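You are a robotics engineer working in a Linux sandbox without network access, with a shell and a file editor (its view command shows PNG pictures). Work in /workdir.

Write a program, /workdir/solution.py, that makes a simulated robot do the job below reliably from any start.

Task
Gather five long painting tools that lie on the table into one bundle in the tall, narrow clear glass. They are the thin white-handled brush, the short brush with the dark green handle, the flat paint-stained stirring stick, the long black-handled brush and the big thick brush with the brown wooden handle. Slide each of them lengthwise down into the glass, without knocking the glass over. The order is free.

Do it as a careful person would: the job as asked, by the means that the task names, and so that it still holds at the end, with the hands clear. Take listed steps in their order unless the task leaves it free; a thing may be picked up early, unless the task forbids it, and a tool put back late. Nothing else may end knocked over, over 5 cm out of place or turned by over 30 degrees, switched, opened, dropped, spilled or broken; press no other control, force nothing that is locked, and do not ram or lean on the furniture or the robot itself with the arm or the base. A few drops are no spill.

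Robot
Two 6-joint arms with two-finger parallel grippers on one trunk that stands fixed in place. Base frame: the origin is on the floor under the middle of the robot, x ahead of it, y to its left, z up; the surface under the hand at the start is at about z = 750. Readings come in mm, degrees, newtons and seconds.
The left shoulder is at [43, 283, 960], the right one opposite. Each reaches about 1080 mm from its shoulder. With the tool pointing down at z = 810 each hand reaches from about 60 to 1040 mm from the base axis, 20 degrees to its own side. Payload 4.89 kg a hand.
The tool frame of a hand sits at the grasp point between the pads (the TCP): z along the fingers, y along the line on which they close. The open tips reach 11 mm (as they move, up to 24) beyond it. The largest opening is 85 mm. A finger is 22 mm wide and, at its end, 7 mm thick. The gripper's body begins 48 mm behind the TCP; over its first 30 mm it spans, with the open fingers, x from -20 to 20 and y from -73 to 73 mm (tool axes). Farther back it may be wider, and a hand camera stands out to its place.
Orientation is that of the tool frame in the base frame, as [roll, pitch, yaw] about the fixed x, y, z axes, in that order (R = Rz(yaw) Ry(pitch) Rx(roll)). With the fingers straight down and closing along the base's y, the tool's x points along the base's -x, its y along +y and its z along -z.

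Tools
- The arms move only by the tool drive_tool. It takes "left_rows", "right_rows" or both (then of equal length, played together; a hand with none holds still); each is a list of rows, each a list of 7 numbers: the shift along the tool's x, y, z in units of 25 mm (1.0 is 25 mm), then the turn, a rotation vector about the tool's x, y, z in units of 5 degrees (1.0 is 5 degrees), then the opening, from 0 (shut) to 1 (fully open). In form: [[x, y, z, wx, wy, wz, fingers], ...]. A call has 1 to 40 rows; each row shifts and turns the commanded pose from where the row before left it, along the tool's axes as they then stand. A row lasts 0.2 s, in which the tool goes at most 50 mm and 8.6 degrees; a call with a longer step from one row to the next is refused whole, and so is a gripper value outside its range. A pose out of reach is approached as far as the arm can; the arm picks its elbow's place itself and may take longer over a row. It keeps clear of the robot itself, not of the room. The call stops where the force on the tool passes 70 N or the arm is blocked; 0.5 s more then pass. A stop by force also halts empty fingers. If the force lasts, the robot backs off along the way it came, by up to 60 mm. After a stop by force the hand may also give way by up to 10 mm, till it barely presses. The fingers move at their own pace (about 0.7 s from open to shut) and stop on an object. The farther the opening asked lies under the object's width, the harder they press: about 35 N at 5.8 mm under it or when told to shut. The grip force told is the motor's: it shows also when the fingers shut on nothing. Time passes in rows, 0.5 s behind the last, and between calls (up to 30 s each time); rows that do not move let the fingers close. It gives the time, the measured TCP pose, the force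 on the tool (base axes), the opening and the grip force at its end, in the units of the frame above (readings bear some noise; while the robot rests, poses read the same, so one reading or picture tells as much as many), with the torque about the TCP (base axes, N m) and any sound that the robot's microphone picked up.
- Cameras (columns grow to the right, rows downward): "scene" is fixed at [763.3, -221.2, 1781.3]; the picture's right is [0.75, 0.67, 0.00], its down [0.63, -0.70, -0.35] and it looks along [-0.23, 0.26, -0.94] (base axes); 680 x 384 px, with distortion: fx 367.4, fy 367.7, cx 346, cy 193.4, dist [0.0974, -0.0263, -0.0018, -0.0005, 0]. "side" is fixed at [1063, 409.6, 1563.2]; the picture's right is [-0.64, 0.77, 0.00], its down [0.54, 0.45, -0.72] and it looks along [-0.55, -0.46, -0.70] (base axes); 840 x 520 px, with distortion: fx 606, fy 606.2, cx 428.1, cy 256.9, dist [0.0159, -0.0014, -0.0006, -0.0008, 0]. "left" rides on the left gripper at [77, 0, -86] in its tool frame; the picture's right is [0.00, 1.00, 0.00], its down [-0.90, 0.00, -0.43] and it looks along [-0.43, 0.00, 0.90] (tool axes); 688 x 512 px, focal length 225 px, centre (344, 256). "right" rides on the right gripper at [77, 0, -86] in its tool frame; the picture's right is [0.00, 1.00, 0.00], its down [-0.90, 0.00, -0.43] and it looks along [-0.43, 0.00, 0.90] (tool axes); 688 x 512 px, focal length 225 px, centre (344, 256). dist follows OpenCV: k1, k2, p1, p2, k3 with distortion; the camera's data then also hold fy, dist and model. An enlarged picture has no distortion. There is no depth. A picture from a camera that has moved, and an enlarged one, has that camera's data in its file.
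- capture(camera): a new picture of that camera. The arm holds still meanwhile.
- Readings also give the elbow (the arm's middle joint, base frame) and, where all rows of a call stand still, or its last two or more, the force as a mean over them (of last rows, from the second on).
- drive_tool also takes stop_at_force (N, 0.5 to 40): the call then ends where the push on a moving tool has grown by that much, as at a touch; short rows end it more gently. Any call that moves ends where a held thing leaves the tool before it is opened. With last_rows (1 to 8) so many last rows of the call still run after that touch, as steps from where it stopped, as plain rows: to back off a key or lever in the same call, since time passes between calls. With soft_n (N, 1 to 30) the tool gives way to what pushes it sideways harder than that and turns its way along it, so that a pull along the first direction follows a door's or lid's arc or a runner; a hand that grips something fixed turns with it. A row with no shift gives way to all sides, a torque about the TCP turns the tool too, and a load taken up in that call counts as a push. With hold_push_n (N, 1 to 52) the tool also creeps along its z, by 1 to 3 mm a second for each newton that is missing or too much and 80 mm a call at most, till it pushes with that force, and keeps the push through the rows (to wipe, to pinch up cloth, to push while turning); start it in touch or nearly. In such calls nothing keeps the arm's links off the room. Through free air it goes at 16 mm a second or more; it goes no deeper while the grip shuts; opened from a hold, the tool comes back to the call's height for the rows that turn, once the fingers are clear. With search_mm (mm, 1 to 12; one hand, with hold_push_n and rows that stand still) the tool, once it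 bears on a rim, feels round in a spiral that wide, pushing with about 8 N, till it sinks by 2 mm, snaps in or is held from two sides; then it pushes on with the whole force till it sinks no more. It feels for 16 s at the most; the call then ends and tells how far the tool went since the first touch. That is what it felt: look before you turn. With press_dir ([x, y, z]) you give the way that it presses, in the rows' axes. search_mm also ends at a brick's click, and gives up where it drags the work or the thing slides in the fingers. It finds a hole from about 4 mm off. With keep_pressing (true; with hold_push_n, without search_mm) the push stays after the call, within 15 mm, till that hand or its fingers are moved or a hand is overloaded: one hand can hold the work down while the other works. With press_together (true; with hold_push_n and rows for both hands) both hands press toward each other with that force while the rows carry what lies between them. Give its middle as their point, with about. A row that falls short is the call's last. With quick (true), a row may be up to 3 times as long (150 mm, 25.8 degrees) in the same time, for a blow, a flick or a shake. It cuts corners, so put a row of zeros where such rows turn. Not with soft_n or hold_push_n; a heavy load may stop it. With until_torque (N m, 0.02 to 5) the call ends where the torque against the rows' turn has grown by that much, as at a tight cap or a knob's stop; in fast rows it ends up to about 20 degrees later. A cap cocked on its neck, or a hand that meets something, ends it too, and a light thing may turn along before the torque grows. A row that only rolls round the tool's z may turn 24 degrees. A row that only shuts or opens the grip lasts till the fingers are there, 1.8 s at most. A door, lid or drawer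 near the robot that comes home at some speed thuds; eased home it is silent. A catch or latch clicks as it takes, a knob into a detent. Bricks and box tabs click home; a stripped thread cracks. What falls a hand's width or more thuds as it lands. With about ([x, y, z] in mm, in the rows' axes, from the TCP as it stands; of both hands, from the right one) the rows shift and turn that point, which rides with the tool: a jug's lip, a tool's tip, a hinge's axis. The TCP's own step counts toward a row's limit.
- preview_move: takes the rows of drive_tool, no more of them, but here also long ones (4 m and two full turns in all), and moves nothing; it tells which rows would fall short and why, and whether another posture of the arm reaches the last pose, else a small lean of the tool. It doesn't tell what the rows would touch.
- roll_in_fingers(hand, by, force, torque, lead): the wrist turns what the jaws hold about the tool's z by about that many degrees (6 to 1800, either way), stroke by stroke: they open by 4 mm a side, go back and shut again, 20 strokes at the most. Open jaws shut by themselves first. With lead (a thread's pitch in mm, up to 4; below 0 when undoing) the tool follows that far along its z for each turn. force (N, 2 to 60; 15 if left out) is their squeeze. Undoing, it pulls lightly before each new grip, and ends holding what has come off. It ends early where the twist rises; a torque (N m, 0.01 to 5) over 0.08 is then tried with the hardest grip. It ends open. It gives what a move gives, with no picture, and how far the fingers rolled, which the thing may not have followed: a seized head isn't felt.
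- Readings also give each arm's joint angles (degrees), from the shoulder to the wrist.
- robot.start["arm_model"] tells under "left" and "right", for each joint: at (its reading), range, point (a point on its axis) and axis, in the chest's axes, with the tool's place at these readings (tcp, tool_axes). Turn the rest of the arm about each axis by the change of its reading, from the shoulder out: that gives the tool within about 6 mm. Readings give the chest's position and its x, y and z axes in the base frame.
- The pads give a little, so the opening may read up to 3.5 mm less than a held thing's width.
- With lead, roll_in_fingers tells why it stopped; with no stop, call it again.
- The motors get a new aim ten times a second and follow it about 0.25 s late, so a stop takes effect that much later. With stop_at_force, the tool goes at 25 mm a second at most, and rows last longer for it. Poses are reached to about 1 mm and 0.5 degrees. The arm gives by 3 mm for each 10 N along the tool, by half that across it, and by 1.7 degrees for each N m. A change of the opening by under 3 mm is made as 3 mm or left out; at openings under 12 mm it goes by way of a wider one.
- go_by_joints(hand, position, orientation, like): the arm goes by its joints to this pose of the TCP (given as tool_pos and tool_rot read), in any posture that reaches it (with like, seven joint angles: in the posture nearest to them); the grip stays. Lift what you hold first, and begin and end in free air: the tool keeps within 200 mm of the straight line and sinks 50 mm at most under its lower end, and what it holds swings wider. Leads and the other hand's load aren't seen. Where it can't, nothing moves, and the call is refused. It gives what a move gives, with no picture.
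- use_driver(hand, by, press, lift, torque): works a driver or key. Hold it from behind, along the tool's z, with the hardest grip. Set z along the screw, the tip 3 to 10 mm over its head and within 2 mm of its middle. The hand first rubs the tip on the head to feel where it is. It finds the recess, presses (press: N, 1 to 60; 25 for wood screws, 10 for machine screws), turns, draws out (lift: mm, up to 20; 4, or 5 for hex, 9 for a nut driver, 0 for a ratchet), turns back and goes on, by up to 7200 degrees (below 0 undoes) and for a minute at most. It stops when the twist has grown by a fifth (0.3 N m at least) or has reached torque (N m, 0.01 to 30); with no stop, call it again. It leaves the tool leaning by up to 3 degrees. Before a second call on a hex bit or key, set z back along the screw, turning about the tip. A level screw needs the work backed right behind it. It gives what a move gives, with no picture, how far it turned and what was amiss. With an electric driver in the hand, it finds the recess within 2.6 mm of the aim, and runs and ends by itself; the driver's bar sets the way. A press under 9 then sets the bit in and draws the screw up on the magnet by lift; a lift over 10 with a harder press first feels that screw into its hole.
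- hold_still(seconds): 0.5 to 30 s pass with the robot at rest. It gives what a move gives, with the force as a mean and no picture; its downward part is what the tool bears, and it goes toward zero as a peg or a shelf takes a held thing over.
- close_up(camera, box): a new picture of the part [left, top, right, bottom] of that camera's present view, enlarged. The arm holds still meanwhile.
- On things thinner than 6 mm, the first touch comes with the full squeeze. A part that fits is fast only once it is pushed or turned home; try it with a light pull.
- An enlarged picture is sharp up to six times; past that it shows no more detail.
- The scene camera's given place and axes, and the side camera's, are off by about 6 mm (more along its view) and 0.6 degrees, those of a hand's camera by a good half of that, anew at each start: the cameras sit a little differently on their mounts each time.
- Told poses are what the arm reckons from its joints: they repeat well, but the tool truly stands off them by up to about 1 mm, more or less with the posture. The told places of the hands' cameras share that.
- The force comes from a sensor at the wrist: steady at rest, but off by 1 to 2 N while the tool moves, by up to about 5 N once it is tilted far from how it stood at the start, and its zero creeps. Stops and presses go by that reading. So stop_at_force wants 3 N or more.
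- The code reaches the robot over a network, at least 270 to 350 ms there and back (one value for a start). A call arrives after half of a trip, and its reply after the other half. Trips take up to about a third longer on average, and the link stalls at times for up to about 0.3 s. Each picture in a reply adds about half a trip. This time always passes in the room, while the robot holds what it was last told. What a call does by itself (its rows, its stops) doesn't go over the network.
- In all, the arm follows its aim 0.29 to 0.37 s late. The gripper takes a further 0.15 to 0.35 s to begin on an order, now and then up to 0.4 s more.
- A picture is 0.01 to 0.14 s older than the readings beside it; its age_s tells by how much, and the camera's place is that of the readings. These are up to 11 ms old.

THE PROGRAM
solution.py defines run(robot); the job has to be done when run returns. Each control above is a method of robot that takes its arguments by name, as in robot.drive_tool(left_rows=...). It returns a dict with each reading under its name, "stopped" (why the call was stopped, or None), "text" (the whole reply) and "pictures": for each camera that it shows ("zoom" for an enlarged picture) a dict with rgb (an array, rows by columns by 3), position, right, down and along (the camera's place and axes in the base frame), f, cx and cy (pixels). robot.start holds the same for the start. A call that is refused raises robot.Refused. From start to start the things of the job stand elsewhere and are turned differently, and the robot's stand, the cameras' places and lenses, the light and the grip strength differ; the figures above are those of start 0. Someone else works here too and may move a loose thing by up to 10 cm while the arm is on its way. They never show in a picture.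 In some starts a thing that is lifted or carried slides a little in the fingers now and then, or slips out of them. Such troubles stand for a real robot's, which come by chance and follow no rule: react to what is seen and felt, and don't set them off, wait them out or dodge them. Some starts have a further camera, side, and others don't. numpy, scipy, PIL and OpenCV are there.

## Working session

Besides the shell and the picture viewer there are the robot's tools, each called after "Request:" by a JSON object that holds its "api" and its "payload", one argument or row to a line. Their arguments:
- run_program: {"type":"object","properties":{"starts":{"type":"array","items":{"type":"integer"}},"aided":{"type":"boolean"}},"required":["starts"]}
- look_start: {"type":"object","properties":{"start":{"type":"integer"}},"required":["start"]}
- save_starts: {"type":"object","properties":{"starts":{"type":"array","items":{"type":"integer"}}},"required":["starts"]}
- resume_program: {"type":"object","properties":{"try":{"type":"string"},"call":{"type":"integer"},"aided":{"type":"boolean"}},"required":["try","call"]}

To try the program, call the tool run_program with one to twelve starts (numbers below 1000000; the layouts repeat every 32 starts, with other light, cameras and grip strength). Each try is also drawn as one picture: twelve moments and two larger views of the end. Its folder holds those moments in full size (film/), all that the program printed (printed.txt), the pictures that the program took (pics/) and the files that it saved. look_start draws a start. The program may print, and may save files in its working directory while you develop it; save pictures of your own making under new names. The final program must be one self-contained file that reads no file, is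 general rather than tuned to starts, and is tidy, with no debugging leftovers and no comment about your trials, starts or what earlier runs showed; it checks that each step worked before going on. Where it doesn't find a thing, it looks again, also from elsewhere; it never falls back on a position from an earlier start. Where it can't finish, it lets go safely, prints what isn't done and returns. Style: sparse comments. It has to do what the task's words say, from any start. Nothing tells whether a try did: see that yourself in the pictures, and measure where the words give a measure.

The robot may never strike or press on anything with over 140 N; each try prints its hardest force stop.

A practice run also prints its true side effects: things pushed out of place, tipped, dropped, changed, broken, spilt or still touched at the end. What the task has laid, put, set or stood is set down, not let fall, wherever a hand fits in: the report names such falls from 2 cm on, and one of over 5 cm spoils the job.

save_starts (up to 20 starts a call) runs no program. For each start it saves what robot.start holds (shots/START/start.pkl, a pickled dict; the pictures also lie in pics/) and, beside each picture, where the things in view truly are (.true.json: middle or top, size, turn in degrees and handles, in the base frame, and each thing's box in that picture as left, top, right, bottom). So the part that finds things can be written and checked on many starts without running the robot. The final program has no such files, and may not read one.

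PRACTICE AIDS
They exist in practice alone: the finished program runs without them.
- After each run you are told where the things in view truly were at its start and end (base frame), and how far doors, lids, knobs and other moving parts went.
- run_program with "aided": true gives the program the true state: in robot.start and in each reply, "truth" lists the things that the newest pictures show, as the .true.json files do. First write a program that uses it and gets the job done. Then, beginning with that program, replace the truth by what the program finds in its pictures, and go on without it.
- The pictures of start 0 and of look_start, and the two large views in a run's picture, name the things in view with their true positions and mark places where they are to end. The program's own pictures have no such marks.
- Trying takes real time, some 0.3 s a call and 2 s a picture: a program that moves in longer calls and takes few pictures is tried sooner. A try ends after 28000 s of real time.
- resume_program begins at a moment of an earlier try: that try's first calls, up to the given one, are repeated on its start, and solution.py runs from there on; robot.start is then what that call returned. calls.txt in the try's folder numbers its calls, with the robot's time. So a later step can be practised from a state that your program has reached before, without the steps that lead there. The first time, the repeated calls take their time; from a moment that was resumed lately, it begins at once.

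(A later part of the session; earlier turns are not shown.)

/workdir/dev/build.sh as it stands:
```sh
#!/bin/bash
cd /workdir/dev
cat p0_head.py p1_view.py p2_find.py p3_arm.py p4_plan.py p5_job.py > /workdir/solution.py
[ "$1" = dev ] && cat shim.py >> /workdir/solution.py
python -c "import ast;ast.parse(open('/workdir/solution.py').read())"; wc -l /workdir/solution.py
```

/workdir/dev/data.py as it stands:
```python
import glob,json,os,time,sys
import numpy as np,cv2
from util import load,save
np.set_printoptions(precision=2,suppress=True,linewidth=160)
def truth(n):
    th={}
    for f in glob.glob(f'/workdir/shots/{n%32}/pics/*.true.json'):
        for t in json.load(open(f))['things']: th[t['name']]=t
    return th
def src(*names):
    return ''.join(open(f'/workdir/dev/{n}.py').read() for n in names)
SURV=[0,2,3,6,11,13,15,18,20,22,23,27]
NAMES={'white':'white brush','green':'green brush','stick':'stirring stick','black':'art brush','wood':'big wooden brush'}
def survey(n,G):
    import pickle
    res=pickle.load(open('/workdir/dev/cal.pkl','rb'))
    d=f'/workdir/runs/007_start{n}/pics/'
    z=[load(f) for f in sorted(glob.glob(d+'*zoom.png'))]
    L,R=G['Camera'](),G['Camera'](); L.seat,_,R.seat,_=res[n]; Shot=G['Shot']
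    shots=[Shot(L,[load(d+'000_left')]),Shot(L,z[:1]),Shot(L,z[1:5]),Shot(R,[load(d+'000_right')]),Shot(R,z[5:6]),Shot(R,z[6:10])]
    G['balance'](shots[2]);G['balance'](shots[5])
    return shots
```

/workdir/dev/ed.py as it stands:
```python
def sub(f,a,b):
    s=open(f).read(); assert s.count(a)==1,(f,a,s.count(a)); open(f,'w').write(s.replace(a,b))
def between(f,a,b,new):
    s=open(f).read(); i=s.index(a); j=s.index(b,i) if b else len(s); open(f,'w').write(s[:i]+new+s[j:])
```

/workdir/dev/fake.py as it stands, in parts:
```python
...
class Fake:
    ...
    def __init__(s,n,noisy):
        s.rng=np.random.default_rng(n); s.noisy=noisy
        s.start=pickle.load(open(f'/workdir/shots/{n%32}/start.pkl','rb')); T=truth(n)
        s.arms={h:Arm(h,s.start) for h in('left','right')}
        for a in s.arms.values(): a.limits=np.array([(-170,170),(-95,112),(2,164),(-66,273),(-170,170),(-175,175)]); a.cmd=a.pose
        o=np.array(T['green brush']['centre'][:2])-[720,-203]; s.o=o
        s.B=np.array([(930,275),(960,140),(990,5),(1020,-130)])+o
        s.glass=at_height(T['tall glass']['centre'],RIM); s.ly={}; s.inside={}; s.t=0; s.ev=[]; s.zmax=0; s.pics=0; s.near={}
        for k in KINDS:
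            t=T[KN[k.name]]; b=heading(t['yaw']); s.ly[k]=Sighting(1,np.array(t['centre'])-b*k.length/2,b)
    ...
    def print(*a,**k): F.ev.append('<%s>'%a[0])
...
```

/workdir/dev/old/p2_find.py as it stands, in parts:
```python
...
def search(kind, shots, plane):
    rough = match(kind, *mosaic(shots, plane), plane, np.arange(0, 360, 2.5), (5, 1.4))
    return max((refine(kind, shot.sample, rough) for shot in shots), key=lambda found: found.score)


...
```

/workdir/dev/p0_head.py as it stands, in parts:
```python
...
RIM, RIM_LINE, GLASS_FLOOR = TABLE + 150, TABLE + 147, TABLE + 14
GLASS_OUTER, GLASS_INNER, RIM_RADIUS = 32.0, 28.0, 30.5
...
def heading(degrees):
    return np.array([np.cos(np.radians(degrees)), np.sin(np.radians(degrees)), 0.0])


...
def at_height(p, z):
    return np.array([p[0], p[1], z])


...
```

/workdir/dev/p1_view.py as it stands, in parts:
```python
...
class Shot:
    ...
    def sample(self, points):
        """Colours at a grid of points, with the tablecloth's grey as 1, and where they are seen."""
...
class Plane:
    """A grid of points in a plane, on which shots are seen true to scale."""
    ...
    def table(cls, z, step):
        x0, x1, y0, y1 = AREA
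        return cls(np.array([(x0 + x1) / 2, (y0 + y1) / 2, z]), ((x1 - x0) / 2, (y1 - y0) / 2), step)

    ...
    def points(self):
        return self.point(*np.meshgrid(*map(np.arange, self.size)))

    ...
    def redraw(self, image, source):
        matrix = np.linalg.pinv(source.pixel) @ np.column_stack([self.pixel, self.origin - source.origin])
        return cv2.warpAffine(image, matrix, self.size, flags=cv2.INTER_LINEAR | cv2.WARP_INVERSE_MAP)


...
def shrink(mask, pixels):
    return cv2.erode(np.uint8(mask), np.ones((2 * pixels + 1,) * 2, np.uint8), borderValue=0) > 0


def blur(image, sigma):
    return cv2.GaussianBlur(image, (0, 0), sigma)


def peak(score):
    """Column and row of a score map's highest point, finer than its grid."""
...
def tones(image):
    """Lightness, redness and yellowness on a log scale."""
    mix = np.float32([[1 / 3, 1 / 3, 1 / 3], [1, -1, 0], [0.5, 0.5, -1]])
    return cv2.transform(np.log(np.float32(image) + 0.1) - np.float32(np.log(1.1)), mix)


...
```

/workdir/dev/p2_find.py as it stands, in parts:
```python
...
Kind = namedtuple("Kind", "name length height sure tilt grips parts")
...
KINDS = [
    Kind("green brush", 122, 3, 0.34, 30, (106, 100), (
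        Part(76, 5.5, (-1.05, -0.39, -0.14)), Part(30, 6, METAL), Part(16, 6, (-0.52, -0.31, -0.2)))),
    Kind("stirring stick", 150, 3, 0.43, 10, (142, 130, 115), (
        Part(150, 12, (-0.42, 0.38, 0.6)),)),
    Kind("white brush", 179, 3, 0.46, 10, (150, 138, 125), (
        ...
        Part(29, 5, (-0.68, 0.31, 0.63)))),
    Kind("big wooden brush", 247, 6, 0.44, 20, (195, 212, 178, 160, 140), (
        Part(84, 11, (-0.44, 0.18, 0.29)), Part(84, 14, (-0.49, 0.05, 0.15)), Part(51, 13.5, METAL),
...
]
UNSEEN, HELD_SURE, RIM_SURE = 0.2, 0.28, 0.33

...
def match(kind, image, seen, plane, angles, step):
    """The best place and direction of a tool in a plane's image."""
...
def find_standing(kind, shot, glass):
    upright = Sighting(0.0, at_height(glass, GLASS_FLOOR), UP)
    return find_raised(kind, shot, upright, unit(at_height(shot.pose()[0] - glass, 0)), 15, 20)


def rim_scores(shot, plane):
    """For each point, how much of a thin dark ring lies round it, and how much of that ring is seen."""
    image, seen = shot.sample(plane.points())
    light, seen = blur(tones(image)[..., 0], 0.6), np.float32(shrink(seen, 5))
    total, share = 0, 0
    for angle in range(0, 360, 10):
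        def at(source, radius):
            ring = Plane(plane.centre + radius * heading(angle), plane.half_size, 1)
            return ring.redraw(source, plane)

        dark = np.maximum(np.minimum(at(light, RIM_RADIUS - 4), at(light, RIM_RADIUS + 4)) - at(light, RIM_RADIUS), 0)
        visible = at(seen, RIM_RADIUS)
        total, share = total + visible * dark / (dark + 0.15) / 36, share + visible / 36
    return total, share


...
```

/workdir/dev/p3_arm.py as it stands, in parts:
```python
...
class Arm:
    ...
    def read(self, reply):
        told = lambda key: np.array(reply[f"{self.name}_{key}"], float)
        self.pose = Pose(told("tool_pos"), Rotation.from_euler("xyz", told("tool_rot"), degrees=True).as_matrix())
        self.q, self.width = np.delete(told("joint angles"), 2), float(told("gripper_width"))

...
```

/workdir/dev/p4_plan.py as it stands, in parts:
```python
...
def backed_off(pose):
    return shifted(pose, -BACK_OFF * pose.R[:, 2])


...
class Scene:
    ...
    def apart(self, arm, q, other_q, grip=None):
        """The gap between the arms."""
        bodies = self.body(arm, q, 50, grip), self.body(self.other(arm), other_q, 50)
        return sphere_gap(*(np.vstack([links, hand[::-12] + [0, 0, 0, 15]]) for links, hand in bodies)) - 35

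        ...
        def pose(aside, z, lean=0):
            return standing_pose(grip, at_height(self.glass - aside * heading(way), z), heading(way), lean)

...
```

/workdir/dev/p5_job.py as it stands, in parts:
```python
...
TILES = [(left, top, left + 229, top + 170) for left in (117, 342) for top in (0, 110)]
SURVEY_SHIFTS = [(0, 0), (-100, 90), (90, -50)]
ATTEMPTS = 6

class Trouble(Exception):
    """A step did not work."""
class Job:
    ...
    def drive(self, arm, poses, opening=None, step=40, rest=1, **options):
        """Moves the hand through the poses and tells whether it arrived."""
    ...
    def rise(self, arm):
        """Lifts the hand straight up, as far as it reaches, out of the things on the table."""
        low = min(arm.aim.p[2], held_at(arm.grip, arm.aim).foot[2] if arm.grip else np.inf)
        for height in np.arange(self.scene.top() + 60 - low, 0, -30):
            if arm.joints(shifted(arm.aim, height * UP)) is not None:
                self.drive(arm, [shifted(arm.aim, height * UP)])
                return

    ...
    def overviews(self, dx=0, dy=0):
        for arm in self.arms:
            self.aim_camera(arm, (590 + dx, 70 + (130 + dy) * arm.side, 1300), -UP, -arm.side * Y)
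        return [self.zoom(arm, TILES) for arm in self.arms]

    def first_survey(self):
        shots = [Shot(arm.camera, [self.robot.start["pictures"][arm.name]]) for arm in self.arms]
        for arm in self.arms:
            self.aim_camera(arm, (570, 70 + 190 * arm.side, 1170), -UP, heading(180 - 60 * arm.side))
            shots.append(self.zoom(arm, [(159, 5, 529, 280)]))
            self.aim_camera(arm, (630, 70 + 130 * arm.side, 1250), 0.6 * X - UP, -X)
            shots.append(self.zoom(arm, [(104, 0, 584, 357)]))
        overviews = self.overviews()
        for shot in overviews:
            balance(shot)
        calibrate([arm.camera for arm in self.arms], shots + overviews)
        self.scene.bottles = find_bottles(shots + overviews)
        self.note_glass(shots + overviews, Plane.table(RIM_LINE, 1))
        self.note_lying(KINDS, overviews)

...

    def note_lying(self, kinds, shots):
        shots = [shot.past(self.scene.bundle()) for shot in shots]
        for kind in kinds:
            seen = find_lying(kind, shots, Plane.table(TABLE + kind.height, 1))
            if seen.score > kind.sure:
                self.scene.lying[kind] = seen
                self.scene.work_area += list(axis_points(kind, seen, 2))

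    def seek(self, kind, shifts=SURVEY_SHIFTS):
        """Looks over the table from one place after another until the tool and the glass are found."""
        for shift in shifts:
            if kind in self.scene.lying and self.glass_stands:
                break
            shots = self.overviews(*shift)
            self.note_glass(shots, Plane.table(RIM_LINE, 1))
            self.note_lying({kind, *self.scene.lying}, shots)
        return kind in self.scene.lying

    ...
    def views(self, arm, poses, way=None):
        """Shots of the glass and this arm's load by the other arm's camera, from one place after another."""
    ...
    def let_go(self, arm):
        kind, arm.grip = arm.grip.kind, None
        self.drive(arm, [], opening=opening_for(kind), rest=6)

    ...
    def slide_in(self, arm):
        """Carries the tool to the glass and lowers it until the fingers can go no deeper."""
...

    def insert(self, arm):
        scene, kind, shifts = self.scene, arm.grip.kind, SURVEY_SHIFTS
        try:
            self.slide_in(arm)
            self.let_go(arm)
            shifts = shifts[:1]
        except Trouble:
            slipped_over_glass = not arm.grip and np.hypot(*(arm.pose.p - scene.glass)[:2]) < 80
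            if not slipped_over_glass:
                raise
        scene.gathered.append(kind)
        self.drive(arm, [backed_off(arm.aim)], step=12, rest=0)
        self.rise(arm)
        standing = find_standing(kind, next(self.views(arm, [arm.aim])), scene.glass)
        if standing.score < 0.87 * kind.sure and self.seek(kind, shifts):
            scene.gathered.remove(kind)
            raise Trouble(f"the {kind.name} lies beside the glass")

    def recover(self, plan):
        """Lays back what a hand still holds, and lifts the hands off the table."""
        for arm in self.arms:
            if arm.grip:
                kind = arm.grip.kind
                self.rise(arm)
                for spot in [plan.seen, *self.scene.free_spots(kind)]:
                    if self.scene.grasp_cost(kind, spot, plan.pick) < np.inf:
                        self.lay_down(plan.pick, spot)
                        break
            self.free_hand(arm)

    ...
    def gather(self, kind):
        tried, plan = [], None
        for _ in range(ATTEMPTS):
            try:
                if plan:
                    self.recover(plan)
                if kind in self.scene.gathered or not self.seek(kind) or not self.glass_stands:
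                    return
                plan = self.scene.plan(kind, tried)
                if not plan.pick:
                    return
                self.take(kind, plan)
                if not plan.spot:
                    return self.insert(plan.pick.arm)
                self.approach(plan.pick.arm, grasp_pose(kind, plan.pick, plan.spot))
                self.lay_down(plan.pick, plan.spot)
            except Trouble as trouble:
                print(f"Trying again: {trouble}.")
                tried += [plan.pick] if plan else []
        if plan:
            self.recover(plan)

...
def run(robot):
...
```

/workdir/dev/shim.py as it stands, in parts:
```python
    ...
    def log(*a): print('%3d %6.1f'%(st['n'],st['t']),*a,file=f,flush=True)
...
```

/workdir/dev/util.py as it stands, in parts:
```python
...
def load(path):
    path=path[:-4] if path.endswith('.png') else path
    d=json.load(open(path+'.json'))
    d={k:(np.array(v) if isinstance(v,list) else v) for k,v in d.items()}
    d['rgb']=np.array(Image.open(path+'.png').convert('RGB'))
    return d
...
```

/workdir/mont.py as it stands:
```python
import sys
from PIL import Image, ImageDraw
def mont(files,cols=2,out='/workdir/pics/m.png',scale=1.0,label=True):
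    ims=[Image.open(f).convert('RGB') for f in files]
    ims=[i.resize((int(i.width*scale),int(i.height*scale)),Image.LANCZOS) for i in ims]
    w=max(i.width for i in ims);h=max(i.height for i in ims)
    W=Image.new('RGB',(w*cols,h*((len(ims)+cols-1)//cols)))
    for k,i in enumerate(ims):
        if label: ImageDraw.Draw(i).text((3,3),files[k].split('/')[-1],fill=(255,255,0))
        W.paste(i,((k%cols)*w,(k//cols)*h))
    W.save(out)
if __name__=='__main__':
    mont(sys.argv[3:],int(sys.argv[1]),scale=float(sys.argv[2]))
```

```bash
cd /workdir/runs; grep -E "find_lying (big.* 0\.4[0-8]|stirring.* 0\.[34]|green.* 0\.[23]|white.* 0\.3|black.* 0\.2)" 012*/log.txt 016*/log.txt | cut -c1-140; grep -B3 -A4 "find_rim None" 016_start163/log.txt 016_start230/log.txt | cut -c1-150
```

```text
012_start103/log.txt: 18   32.4 find_lying stirring stick 0.48 c=[544.2  30.1 753. ] az 58.5 el 0.0
012_start103/log.txt: 53  152.8 find_lying stirring stick 0.48 c=[543.7  30.5 753. ] az 58.5 el 0.0
012_start103/log.txt: 53  152.8 find_lying green brush 0.32 c=[1057.   524.7  753. ] az 95.0 el 0.0
012_start87/log.txt: 51  150.5 find_lying green brush 0.27 c=[937.7 533.8 753. ] az 125.9 el 0.0
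012_start87/log.txt: 80  281.6 find_lying stirring stick 0.46 c=[479.1 386.4 753. ] az 157.5 el 0.0
012_start88/log.txt: 52  142.8 find_lying green brush 0.30 c=[ 751.1 -131.2  753. ] az -25.6 el 0.0
012_start88/log.txt: 74  215.5 find_lying big wooden brush 0.48 c=[538.4 106.9 756. ] az -95.1 el 0.0
012_start88/log.txt:200  619.2 find_lying big wooden brush 0.42 c=[539.5 110.5 756. ] az -95.5 el -0.0
016_start130/log.txt: 51  150.2 find_lying green brush 0.30 c=[ 752.4 -130.2  753. ] az -25.6 el 0.0
016_start230/log.txt: 97  282.4 find_lying white brush 0.33 c=[ 343.  -288.8  753. ] az -91.9 el 0.0
016_start230/log.txt:129  395.6 find_lying black brush 0.25 c=[982.9 568.2 755. ] az 43.7 el 0.0
016_start264/log.txt: 72  205.8 find_lying stirring stick 0.38 c=[ 378.3 -259.6  753. ] az -85.0 el 0.0
016_start297/log.txt: 74  224.7 find_lying green brush 0.29 c=[1057.5  526.2  753. ] az 95.0 el 0.0
016_start163/log.txt-112  349.5     drive l 18 [635.6, 149.8, 1231.2] w 19.6 F [2.5, 2.9, -0.2]  
016_start163/log.txt-113  353.2     drive r 13 [790.3, -76.5, 1102.8] w 28.8 F [-0.4, 0.4, 0.1]  
016_start163/log.txt-114  353.2     close_up {'camera': 'left', 'box': [218, 7, 455, 183]}
016_start163/log.txt:114  353.2 find_rim None
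016_start163/log.txt-115  358.0     drive l 12 [712.0, 280.4, 1223.3] w 19.6 F [1.8, 1.6, -0.1]  
016_start163/log.txt-116  358.0     close_up {'camera': 'left', 'box': [235, 0, 511, 205]}
016_start163/log.txt-116  358.0 find_rim [818.3 110.1 900. ]
016_start163/log.txt-117  361.7     drive r 8 [835.8, -68.9, 881.1] w 28.8 F [0.0, 0.7, -0.1]  
--
016_start163/log.txt-137  417.6 find_rim [820.6 110.9 900. ]
016_start163/log.txt-138  422.5     drive r 11 [850.6, 18.8, 880.5] w 28.8 F [0.3, 0.3, -0.4]  
016_start163/log.txt-139  422.5     close_up {'camera': 'left', 'box': [218, 13, 450, 186]}
016_start163/log.txt:139  422.5 find_rim None
016_start163/log.txt-140  426.0     drive l 6 [561.2, 165.7, 1301.0] w 19.6 F [2.0, 3.1, -0.6]  
016_start163/log.txt-141  426.0     close_up {'camera': 'left', 'box': [209, 0, 459, 186]}
016_start163/log.txt:141  426.0 find_rim None
016_start163/log.txt-142  430.3     drive l 11 [735.8, 175.7, 1213.9] w 19.6 F [1.8, 1.5, -0.1]  
016_start163/log.txt-143  430.3     close_up {'camera': 'left', 'box': [142, 0, 577, 324]}
016_start163/log.txt-143  430.3 find_rim [818.5 111.  900. ]
016_start163/log.txt-144  430.3     close_up {'camera': 'right', 'box': [140, 17, 496, 282]}
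--
016_start230/log.txt-127  395.6     close_up {'camera': 'right', 'box': [117, 110, 346, 280]}
016_start230/log.txt-128  395.6     close_up {'camera': 'right', 'box': [342, 0, 571, 170]}
016_start230/log.txt-129  395.6     close_up {'camera': 'right', 'box': [342, 110, 571, 280]}
016_start230/log.txt:129  395.6 find_rim None
016_start230/log.txt-129  395.6 find_lying big wooden brush 0.57 c=[549.   61.2 756. ] az 23.4 el 0.0
016_start230/log.txt-129  395.6 find_lying black brush 0.25 c=[982.9 568.2 755. ] az 43.7 el 0.0
016_start230/log.txt-129  395.6 plan big wooden brush cost 3.0 ('left', 195, 20, 0, 1) None
016_start230/log.txt-130  430.7     drive r 26 [393.7, -131.1, 1231.4] w 19.5 F [1.7, -0.6, -0.6]  
```

```bash
cd /workdir/runs; sed -n '/^195 /,/^202 /p' 012_start88/log.txt | cut -c1-150; ls 016_start163/pics | tail -40 | tr '\n' ' '; grep -n "close_up" 016_start163/log.txt | awk '{print NR": "$0}' | grep -E " (114|139|141|143) |:(114|139|141|143) " | cut -c1-80
```

```text
195  613.9     drive l 28 [524.1, 17.7, 1061.3] w 28.9 F [-0.5, -0.6, -1.5]  ['stops so far: 1, the hardest at 70 N']
196  613.9     close_up {'camera': 'right', 'box': [182, 18, 438, 209]}
196  613.9 find_rim [623.6  38.9 900. ]
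197  619.2     drive l 12 [524.2, 16.7, 881.3] w 28.9 F [-0.8, -0.4, -1.3]  ['stops so far: 1, the hardest at 70 N']
198  619.2     close_up {'camera': 'right', 'box': [182, 18, 438, 209]}
198  619.2 find_rim [623.6  38.9 900. ]
199  619.2     close_up {'camera': 'left', 'box': [195, 90, 452, 282]}
200  619.2     close_up {'camera': 'left', 'box': [5, 0, 533, 392]}
200  619.2 find_lying big wooden brush 0.42 c=[539.5 110.5 756. ] az -95.5 el -0.0
200  619.2 look_again big wooden brush 0.43 c=[539.4 110.5 756. ] az -95.4 el 0.0 d [1.6 3.5 0. ]
201  628.2     drive l 16 [525.3, 19.5, 796.0] w 28.9 F [-1.2, -1.3, -1.6]  ['stops so far: 1, the hardest at 70 N']
202  631.8     drive l 13 [525.5, 19.3, 779.6] w 28.9 F [-0.6, -0.7, -0.3] stopped in row 13 (left hand): the force on the tool changed by as much as 
163_zoom.json 163_zoom.png 164_zoom.json 164_zoom.png 165_zoom.json 165_zoom.png 169_zoom.json 169_zoom.png 171_zoom.json 171_zoom.png 173_zoom.json 173_zoom.png 175_zoom.json 175_zoom.png 176_zoom.json 176_zoom.png 186_zoom.json 186_zoom.png 188_zoom.json 188_zoom.png 190_zoom.json 190_zoom.png 196_zoom.json 196_zoom.png 199_zoom.json 199_zoom.png 200_zoom.json 200_zoom.png 201_zoom.json 201_zoom.png 202_zoom.json 202_zoom.png 203_zoom.json 203_zoom.png 204_zoom.json 204_zoom.png 205_zoom.json 205_zoom.png 206_zoom.json 206_zoom.png 41: 217:114  353.2     close_up {'camera': 'left', 'box': [218, 7, 455, 183]}
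54: 253:139  422.5     close_up {'camera': 'left', 'box': [218, 13, 450, 186]}
55: 256:141  426.0     close_up {'camera': 'left', 'box': [209, 0, 459, 186]}
56: 259:143  430.3     close_up {'camera': 'left', 'box': [142, 0, 577, 324]}
```

```bash
cd /workdir/runs/016_start163; Z=($(ls pics/*_zoom.png)); python /workdir/mont.py 2 0.9 ${Z[40]} ${Z[53]} ${Z[54]} ${Z[55]}
```

```text
(no output)
```

View /workdir/pics/m.png

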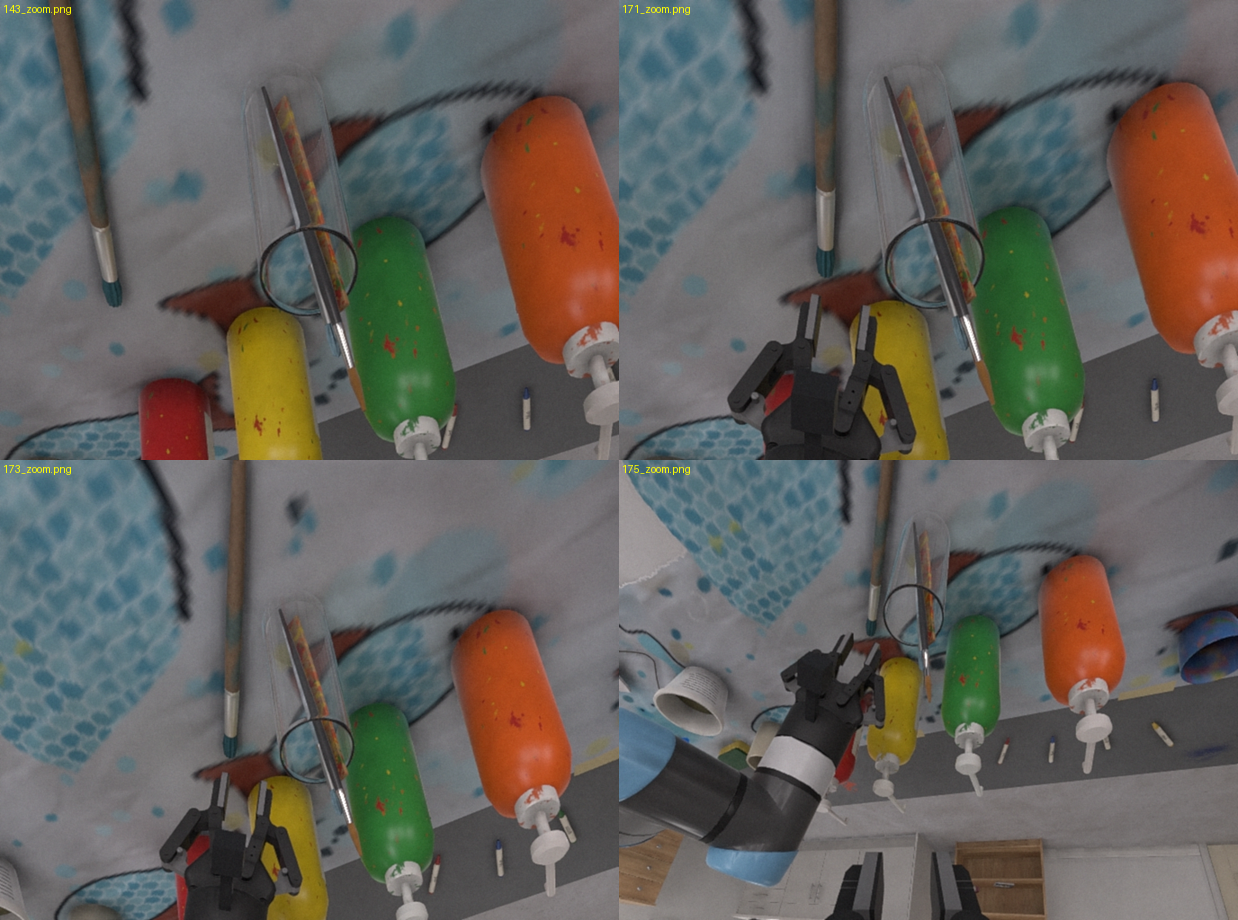

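```bash
cd /workdir/dev && cat util.py && cat > recs.py <<'E'
"""Recorded shots of the dev runs, with the calibration of that run."""
from data import *
import re,ast
def records(G,pats):
    for pat in pats:
        for f in sorted(glob.glob(f'/workdir/runs/{pat}*/log.txt')):
            d=os.path.dirname(f); Z=sorted(glob.glob(d+'/pics/*_zoom.png'),key=lambda s:int(os.path.basename(s).split('_')[0])); L=open(f).read().split('\n')
            cams={'left':G['Camera'](),'right':G['Camera']()}
            for l in L:
                if ' calibrate ' in l:
                    s,g=l.split('calibrate ')[1].replace(']][[',']]|[[').split('|')
                    for c,a,b in zip(cams.values(),ast.literal_eval(s),ast.literal_eval(g)): c.seat=np.array(a); c.gain=np.array(b)
            n=int(d.split('start')[1]); glass=np.array(truth(n)['tall glass']['centre'],float)
            k=0; last=[]; fresh=True
            for l in L:
                if 'TRUE tall glass' in l: glass=np.array(ast.literal_eval(re.search(r'\[.*?\]',l)[0]))
                if 'close_up' in l:
                    if fresh: last=[]
                    last.append(('left' if "'left'" in l else 'right',Z[k] if k<len(Z) else None)); k+=1; fresh=False
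                elif 'TRUE' not in l:
                    fresh=True
                    if last and all(p for _,p in last):
                        def shots(last=last): return [G['Shot'](cams[h],[load(p) for c,p in last if c==h]) for h in cams if any(c==h for c,_ in last)]
                        yield d,l,last,shots,glass
E
cat > t_rim2.py <<'E'
from recs import *
exec(src('p0_head','p1_view','p2_find'))
cv2.setNumThreads(1)
import pickle
out=[]
for d,l,last,shots,glass in records(globals(),sys.argv[1:]):
    if ' find_rim ' in l and len(last)==1:
        s=shots()[0]; pl=Plane(at_height(glass,RIM_LINE),(150,150),1)
        im,seen=s.sample(pl.points()); out.append((last[0][1],np.float16(im),seen))
pickle.dump(out,open('/tmp/rims.pkl','wb')); print(len(out))
E
python t_rim2.py 010 012 016
```

```text
import json,numpy as np,cv2
from PIL import Image
def load(path):
    path=path[:-4] if path.endswith('.png') else path
    d=json.load(open(path+'.json'))
    d={k:(np.array(v) if isinstance(v,list) else v) for k,v in d.items()}
    d['rgb']=np.array(Image.open(path+'.png').convert('RGB'))
    return d
def proj(p,P):
    d=np.asarray(P,float)-p['position']
    z=d@p['along']
    return np.stack([p['cx']+p['f']*(d@p['right'])/z,p['cy']+p.get('fy',p['f'])*(d@p['down'])/z],-1)
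def save(im,name='m'): Image.fromarray(np.clip(im,0,255).astype(np.uint8)).save(f'/workdir/pics/{name}.png')
528
```

```bash
cd /workdir/dev && cat > t_rim3.py <<'E'
from data import *
import pickle
exec(src('p0_head','p1_view','p2_find'))
D=pickle.load(open('/tmp/rims.pkl','rb'))
pl=Plane(np.zeros(3),(150,150),1); yy,xx=np.mgrid[-150:151,-150:151]; rr=np.hypot(xx,yy)
def score(im,seen,light,gap,k,mode,R=RIM_RADIUS,n=36):
    im=np.float32(im); seen=np.float32(shrink(seen,5))
    l=blur({'mean':lambda:tones(im)[...,0],'max':lambda:np.log(im.max(2)+.1),'avg':lambda:np.log(im.mean(2)+.1),'rgb':lambda:np.log(im+.1)}[light](),.6)
    tot=sh=0
    for a in np.arange(n)*360/n:
        at=lambda s,r:Plane(r*heading(a),(150,150),1).redraw(s,pl)
        i,o,c=at(l,R-gap),at(l,R+gap),at(l,R)
        d=np.maximum(np.minimum(i,o)-c,0)
        if d.ndim==3: d=d.max(2) if mode!='m' else d.mean(2)
        v=at(seen,R); tot=tot+v*d/(d+k)/n; sh=sh+v/n
    return blur(tot,1)/np.maximum(sh,1)
for cfg in eval(sys.argv[1]):
    T=[];F=[];E=[]
    for p,im,seen in D[::int(sys.argv[2])]:
        s=score(im,seen,*cfg); t=np.where(rr<7,s,0); T.append(t.max()); F.append(s[rr>12].max()); E.append(np.subtract(peak(t),150))
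    T,F,E=map(np.array,(T,F,E)); o=np.argsort(T)
    print(cfg,'true',np.sort(T)[:5],'p5 %.2f med %.2f'%(np.percentile(T,5),np.median(T)),'false',np.sort(F)[-3:],'minratio %.2f'%(T/F).min(),'err rms %.2f max %.1f'%(np.sqrt((E**2).sum(1).mean()),np.linalg.norm(E,axis=1).max()),flush=True)
    if len(sys.argv)>3: print([D[::int(sys.argv[2])][i][0][14:] for i in o[:6]])
E
python t_rim3.py "[('mean',4,.15,'')]" 1 v; (python t_rim3.py "[('max',4,.15,''),('avg',4,.15,''),('max',3,.15,''),('max',4,.08,'')]" 1 &  python t_rim3.py "[('rgb',4,.15,''),('rgb',4,.15,'m'),('mean',4,.08,'')]" 1; wait)
```

```text
('mean', 4, 0.15, '') true [0.24 0.32 0.32 0.32 0.33] p5 0.39 med 0.52 false [0.28 0.28 0.28] minratio 1.39 err rms 2.56 max 5.8
['010_start59/pics/178_zoom.png', '016_start163/pics/173_zoom.png', '016_start163/pics/171_zoom.png', '016_start163/pics/143_zoom.png', '016_start163/pics/090_zoom.png', '016_start163/pics/169_zoom.png']
('max', 4, 0.15, '') true [0.24 0.37 0.38 0.38 0.38] p5 0.42 med 0.54 false [0.29 0.29 0.29] minratio 1.43 err rms 2.57 max 5.8
('avg', 4, 0.15, '') true [0.24 0.33 0.34 0.34 0.35] p5 0.39 med 0.52 false [0.28 0.28 0.28] minratio 1.40 err rms 2.57 max 5.8
('max', 3, 0.15, '') true [0.22 0.34 0.34 0.34 0.34] p5 0.37 med 0.47 false [0.23 0.23 0.23] minratio 1.67 err rms 2.55 max 5.9
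('rgb', 4, 0.15, '') true [0.26 0.39 0.39 0.39 0.4 ] p5 0.44 med 0.56 false [0.33 0.33 0.33] minratio 1.33 err rms 2.59 max 5.8
('max', 4, 0.08, '') true [0.29 0.43 0.44 0.45 0.45] p5 0.50 med 0.63 false [0.35 0.35 0.35] minratio 1.33 err rms 2.61 max 5.8
('rgb', 4, 0.15, 'm') true [0.24 0.36 0.37 0.37 0.37] p5 0.40 med 0.52 false [0.27 0.27 0.27] minratio 1.50 err rms 2.57 max 5.8
Still running in the background as job /tmp/bash_jobs.1000/0af910afaef8 (pid 5492).
```

```bash
cd /workdir/dev && kill -- -$(cat /tmp/bash_jobs.1000/0af910afaef8/pid) 2>/dev/null; cat > t_rim4.py <<'E'
from recs import *
exec(src('p0_head','p1_view','p2_find'))
cv2.setNumThreads(1)
pl=Plane.table(RIM_LINE,1); P=pl.points()
def sc(im,seen,light,gap):
    seen=np.float32(shrink(seen,5)); l=blur(tones(im)[...,0] if light=='mean' else np.log(im.max(2)+.1),.6); tot=sh=0
    for a in range(0,360,10):
        at=lambda s,r:Plane(pl.centre+r*heading(a),pl.half_size,1).redraw(s,pl)
        d=np.maximum(np.minimum(at(l,30.5-gap),at(l,30.5+gap))-at(l,30.5),0); v=at(seen,30.5); tot=tot+v*d/(d+.15)/36; sh=sh+v/36
    return tot,sh
for d,l,last,shots,glass in records(globals(),sys.argv[1:]):
    if ' find_rim ' in l and len(last)>1:
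        S=[s.sample(P) for s in shots()]; rr=np.hypot(*(P-glass)[...,:2].transpose(2,0,1)); o=[]
        for cfg in (('mean',4),('max',3)):
            a,b=zip(*(sc(im,seen,*cfg) for im,seen in S)); s=blur(sum(a),1)/np.maximum(sum(b),1.5); f=np.where(rr>12,s,0)
            o.append('%.2f/%.2f@%s'%(s[rr<7].max(),f.max(),np.int32(P.reshape(-1,3)[f.argmax()][:2])))
        print(d[14:],l[:3],*o,flush=True)
E
export OMP_NUM_THREADS=1 OPENBLAS_NUM_THREADS=1; (python t_rim4.py 012 010_start5 > /tmp/a.txt & python t_rim4.py 016 > /tmp/b.txt; wait); cat /tmp/a.txt /tmp/b.txt | sort -k4 | awk 'NR<=14'; cat /tmp/a.txt /tmp/b.txt | sed 's/\[ */[/g' | awk '{split($5,a,"[/@]"); print a[2], $0}' | sort -n | tail -3;  cat /tmp/a.txt /tmp/b.txt | wc -l; python /workdir/mont.py 1 1 ../runs/010_start59/pics/178_zoom.png
```

```text
016_start197 140 0.50/0.19@[884  22] 0.45/0.15@[884  22]
010_start50  18 0.62/0.14@[922  23] 0.55/0.12@[878 293]
016_start130  51 0.50/0.18@[885  24] 0.44/0.15@[880  95]
012_start88 123 0.52/0.20@[883  91] 0.50/0.15@[883  92]
012_start88  74 0.55/0.20@[883  91] 0.51/0.15@[883  92]
012_start88  52 0.55/0.20@[884  91] 0.51/0.16@[884  92]
012_start88 227 0.45/0.20@[884  92] 0.43/0.16@[884  92]
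012_start88  18 0.56/0.19@[884  92] 0.51/0.15@[884  92]
016_start130 204 0.39/0.19@[879  94] 0.36/0.15@[879  94]
016_start130  77 0.43/0.19@[879  94] 0.39/0.14@[884  24]
016_start130 125 0.48/0.19@[879  94] 0.43/0.15@[879  94]
016_start197  18 0.63/0.18@[885  94] 0.54/0.15@[885  95]
016_start130  18 0.49/0.19@[880  95] 0.43/0.15@[880  95]
016_start163 171 0.40/0.18@[886 -11] 0.38/0.13@[886 -11]
0.15 016_start197 140 0.50/0.19@[884  22] 0.45/0.15@[884  22]
0.16 012_start88  52 0.55/0.20@[884  91] 0.51/0.16@[884  92]
0.16 012_start88 227 0.45/0.20@[884  92] 0.43/0.16@[884  92]
36
```

View /workdir/pics/m.png

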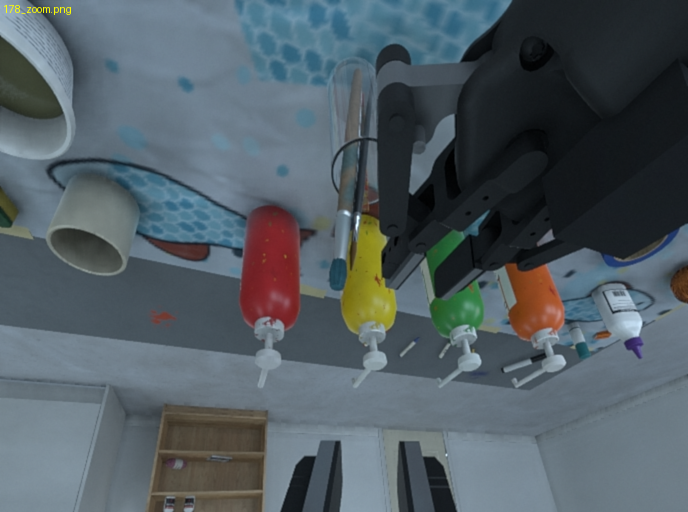

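```bash
cd /workdir/dev && cat /tmp/a.txt /tmp/b.txt | python -c "
import sys,re
v=[re.findall(r'(\d\.\d\d)/(\d\.\d\d)',l) for l in sys.stdin]
print(sorted(x[0][0] for x in v)[:5],sorted(x[1][0] for x in v)[:5],max(x[1][1] for x in v))"
python - <<'E'
import sys; sys.path.insert(0,'/workdir/dev')
from ed import *
f='/workdir/dev/p2_find.py'
sub(f,"light, seen = blur(tones(image)[..., 0], 0.6), np.float32(shrink(seen, 5))","light, seen = blur(np.log(image.max(axis=2) + 0.1), 0.6), np.float32(shrink(seen, 5))")
sub(f,"at(light, RIM_RADIUS - 4), at(light, RIM_RADIUS + 4)","at(light, RIM_RADIUS - 3), at(light, RIM_RADIUS + 3)")
sub(f,"UNSEEN, HELD_SURE, RIM_SURE = 0.2, 0.28, 0.33","UNSEEN, HELD_SURE, RIM_SURE = 0.2, 0.28, 0.27")
E
cat t_find.py | head -40; ls /workdir/shots | wc -l
```

```text
['0.32', '0.34', '0.36', '0.37', '0.37'] ['0.31', '0.33', '0.33', '0.34', '0.34'] 0.16
from data import *
exec(src('p0_head','p1_view','p2_find'))
cv2.setNumThreads(1)
KN=dict(zip([k.name for k in KINDS],['green brush','stirring stick','white brush','art brush','big wooden brush']))
for n in (map(int,sys.argv[1:]) if sys.argv[1:] else SURV):
    sh=survey(n,globals()); T=truth(n); t0=time.time(); out=[]
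    for k in KINDS:
        t=T[KN[k.name]]; b=heading(t['yaw'])
        pl=Plane.table(TABLE+k.height,1)
        im,seen=mosaic([sh[5],sh[2]],pl)
        r=match(k,im,seen,pl,np.arange(0,360,2.5),(5,1.4))
        f=max((refine(k,[s],r) for s in (sh[5],sh[2])),key=lambda f:f.score)
        e=f.foot+f.axis*k.length/2-t['centre']
        d=pl.points()-t['centre']; m=(abs(d@b)<k.length/2+5)&(abs(d@np.cross(UP,b))<12)
        im2=cv2.inpaint(np.uint8(np.clip(im*128,0,255)),np.uint8(m),3,cv2.INPAINT_TELEA)/128
        r2=match(k,im2,seen,pl,np.arange(0,360,2.5),(5,1.4))
        f2=match(k,*(lambda p:(p.redraw(np.float32(im2),pl),p.redraw(np.float32(seen),pl)>.99,p))(Plane(r2.foot+r2.axis*k.length/2,(k.length/2+26,30),.5,r2.axis,np.cross(UP,r2.axis))),np.arange(-3,3.1,.3),(1,.5))
        out.append('%s %.2f/%.2f [%.2f/%.2f @%d,%d]'%(k.name[:3],r.score,f.score,r2.score,f2.score,*(r2.foot+r2.axis*k.length/2)[:2]))
    print(n,*out,round(time.time()-t0),flush=True)
32
```

```bash
cd /workdir/dev && python - <<'E'
import sys; sys.path.insert(0,'/workdir/dev')
from ed import *
f='/workdir/dev/p2_find.py'
sub(f,'Kind("green brush", 122, 3, 0.34,','Kind("green brush", 122, 3, 0.4,')
sub(f,'Kind("big wooden brush", 247, 6, 0.44,','Kind("big wooden brush", 247, 6, 0.39,')
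f='/workdir/dev/p5_job.py'
sub(f,'''    def note_lying(self, kinds, shots):''','''    def note_lying(self, kinds, shots, strictness=1):''')
sub(f,'''            if seen.score > kind.sure:''','''            if seen.score > strictness * kind.sure:''')
sub(f,'''    def seek(self, kind, shifts=SURVEY_SHIFTS):''','''    def seek(self, kind, surveys):''')
sub(f,'''        for shift in shifts:
''','''        for *shift, strictness in surveys:
''')
sub(f,'''self.note_lying({kind, *self.scene.lying}, shots)''','''self.note_lying({kind, *self.scene.lying}, shots, strictness)''')
sub(f,'''SURVEY_SHIFTS = [(0, 0), (-100, 90), (90, -50)]
''','''# A survey is a shift of the cameras in x and y, and a factor on the score that counts as a match.
SURVEYS = [(0, 0, 1), (-100, 90, 1), (90, -50, 1)]
STRICT_SURVEY, LENIENT_SURVEY = (0, 0, 1.15), (0, 30, 0.85)
''')
between(f,"    def insert(self, arm):","    def recover",'''    def insert(self, arm):
        """Puts the held tool into the glass, and checks that it has not ended on the table instead."""
        scene, kind, slipped_over_glass = self.scene, arm.grip.kind, False
        try:
            self.slide_in(arm)
            self.let_go(arm)
        except Trouble:
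            slipped_over_glass = not arm.grip and np.hypot(*(arm.pose.p - scene.glass)[:2]) < 80
            if not slipped_over_glass:
                raise
        scene.gathered.append(kind)
        self.drive(arm, [backed_off(arm.aim)], step=12, rest=0)
        self.rise(arm)
        unclear = find_standing(kind, next(self.views(arm, [arm.aim])), scene.glass).score < 0.87 * kind.sure
        if self.seek(kind, SURVEYS if slipped_over_glass else [STRICT_SURVEY] * int(unclear)):
            scene.gathered.remove(kind)
            raise Trouble(f"the {kind.name} lies beside the glass")

''')
sub(f,'''                if kind in self.scene.gathered or not self.seek(kind) or not self.glass_stands:
''','''                if kind in self.scene.gathered or not (self.seek(kind, [*SURVEYS, LENIENT_SURVEY]) and self.glass_stands):
''')
E
awk 'length>120' p?_*.py
```

```text
                if kind in self.scene.gathered or not (self.seek(kind, [*SURVEYS, LENIENT_SURVEY]) and self.glass_stands):
```

```bash
cd /workdir/dev && python - <<'E'
import sys; sys.path.insert(0,'/workdir/dev')
from ed import *
f='/workdir/dev/p5_job.py'
sub(f,'''                if kind in self.scene.gathered or not (self.seek(kind, [*SURVEYS, LENIENT_SURVEY]) and self.glass_stands):
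''','''                found = kind not in self.scene.gathered and self.seek(kind, [*SURVEYS, LENIENT_SURVEY])
                if not (found and self.glass_stands):
''')
E
cat > t.py <<'E'
import fake
from fake import *
G=vars(fake)
for n in (0,7,24):
    F=G['F']=Fake(n,False); j=Job(F); j.first_survey(); j.scene.gathered=list(KINDS)
    for s in [*SURVEYS,LENIENT_SURVEY,STRICT_SURVEY,SURVEYS[2],SURVEYS[1]]:
        t=F.t; j.overviews(*s[:2]); print(n,s,round(F.t-t),int(j.scene.apart(j.arms[0],j.arms[0].q,j.arms[1].q)),F.ev)
E
python t.py; ./build.sh dev
```

```text
0 (0, 0, 1) 0 151 []
0 (-100, 90, 1) 6 331 []
0 (90, -50, 1) 9 51 []
0 (0, 30, 0.85) 7 211 []
0 (0, 0, 1.15) 4 151 []
0 (90, -50, 1) 7 51 []
0 (-100, 90, 1) 9 331 []
7 (0, 0, 1) 0 150 []
7 (-100, 90, 1) 6 330 []
7 (90, -50, 1) 9 51 []
7 (0, 30, 0.85) 7 210 []
7 (0, 0, 1.15) 4 150 []
7 (90, -50, 1) 7 51 []
7 (-100, 90, 1) 9 330 []
24 (0, 0, 1) 0 151 []
24 (-100, 90, 1) 6 331 []
24 (90, -50, 1) 9 51 []
24 (0, 30, 0.85) 7 211 []
24 (0, 0, 1.15) 4 151 []
24 (90, -50, 1) 7 51 []
24 (-100, 90, 1) 9 331 []
1179 /workdir/solution.py
```

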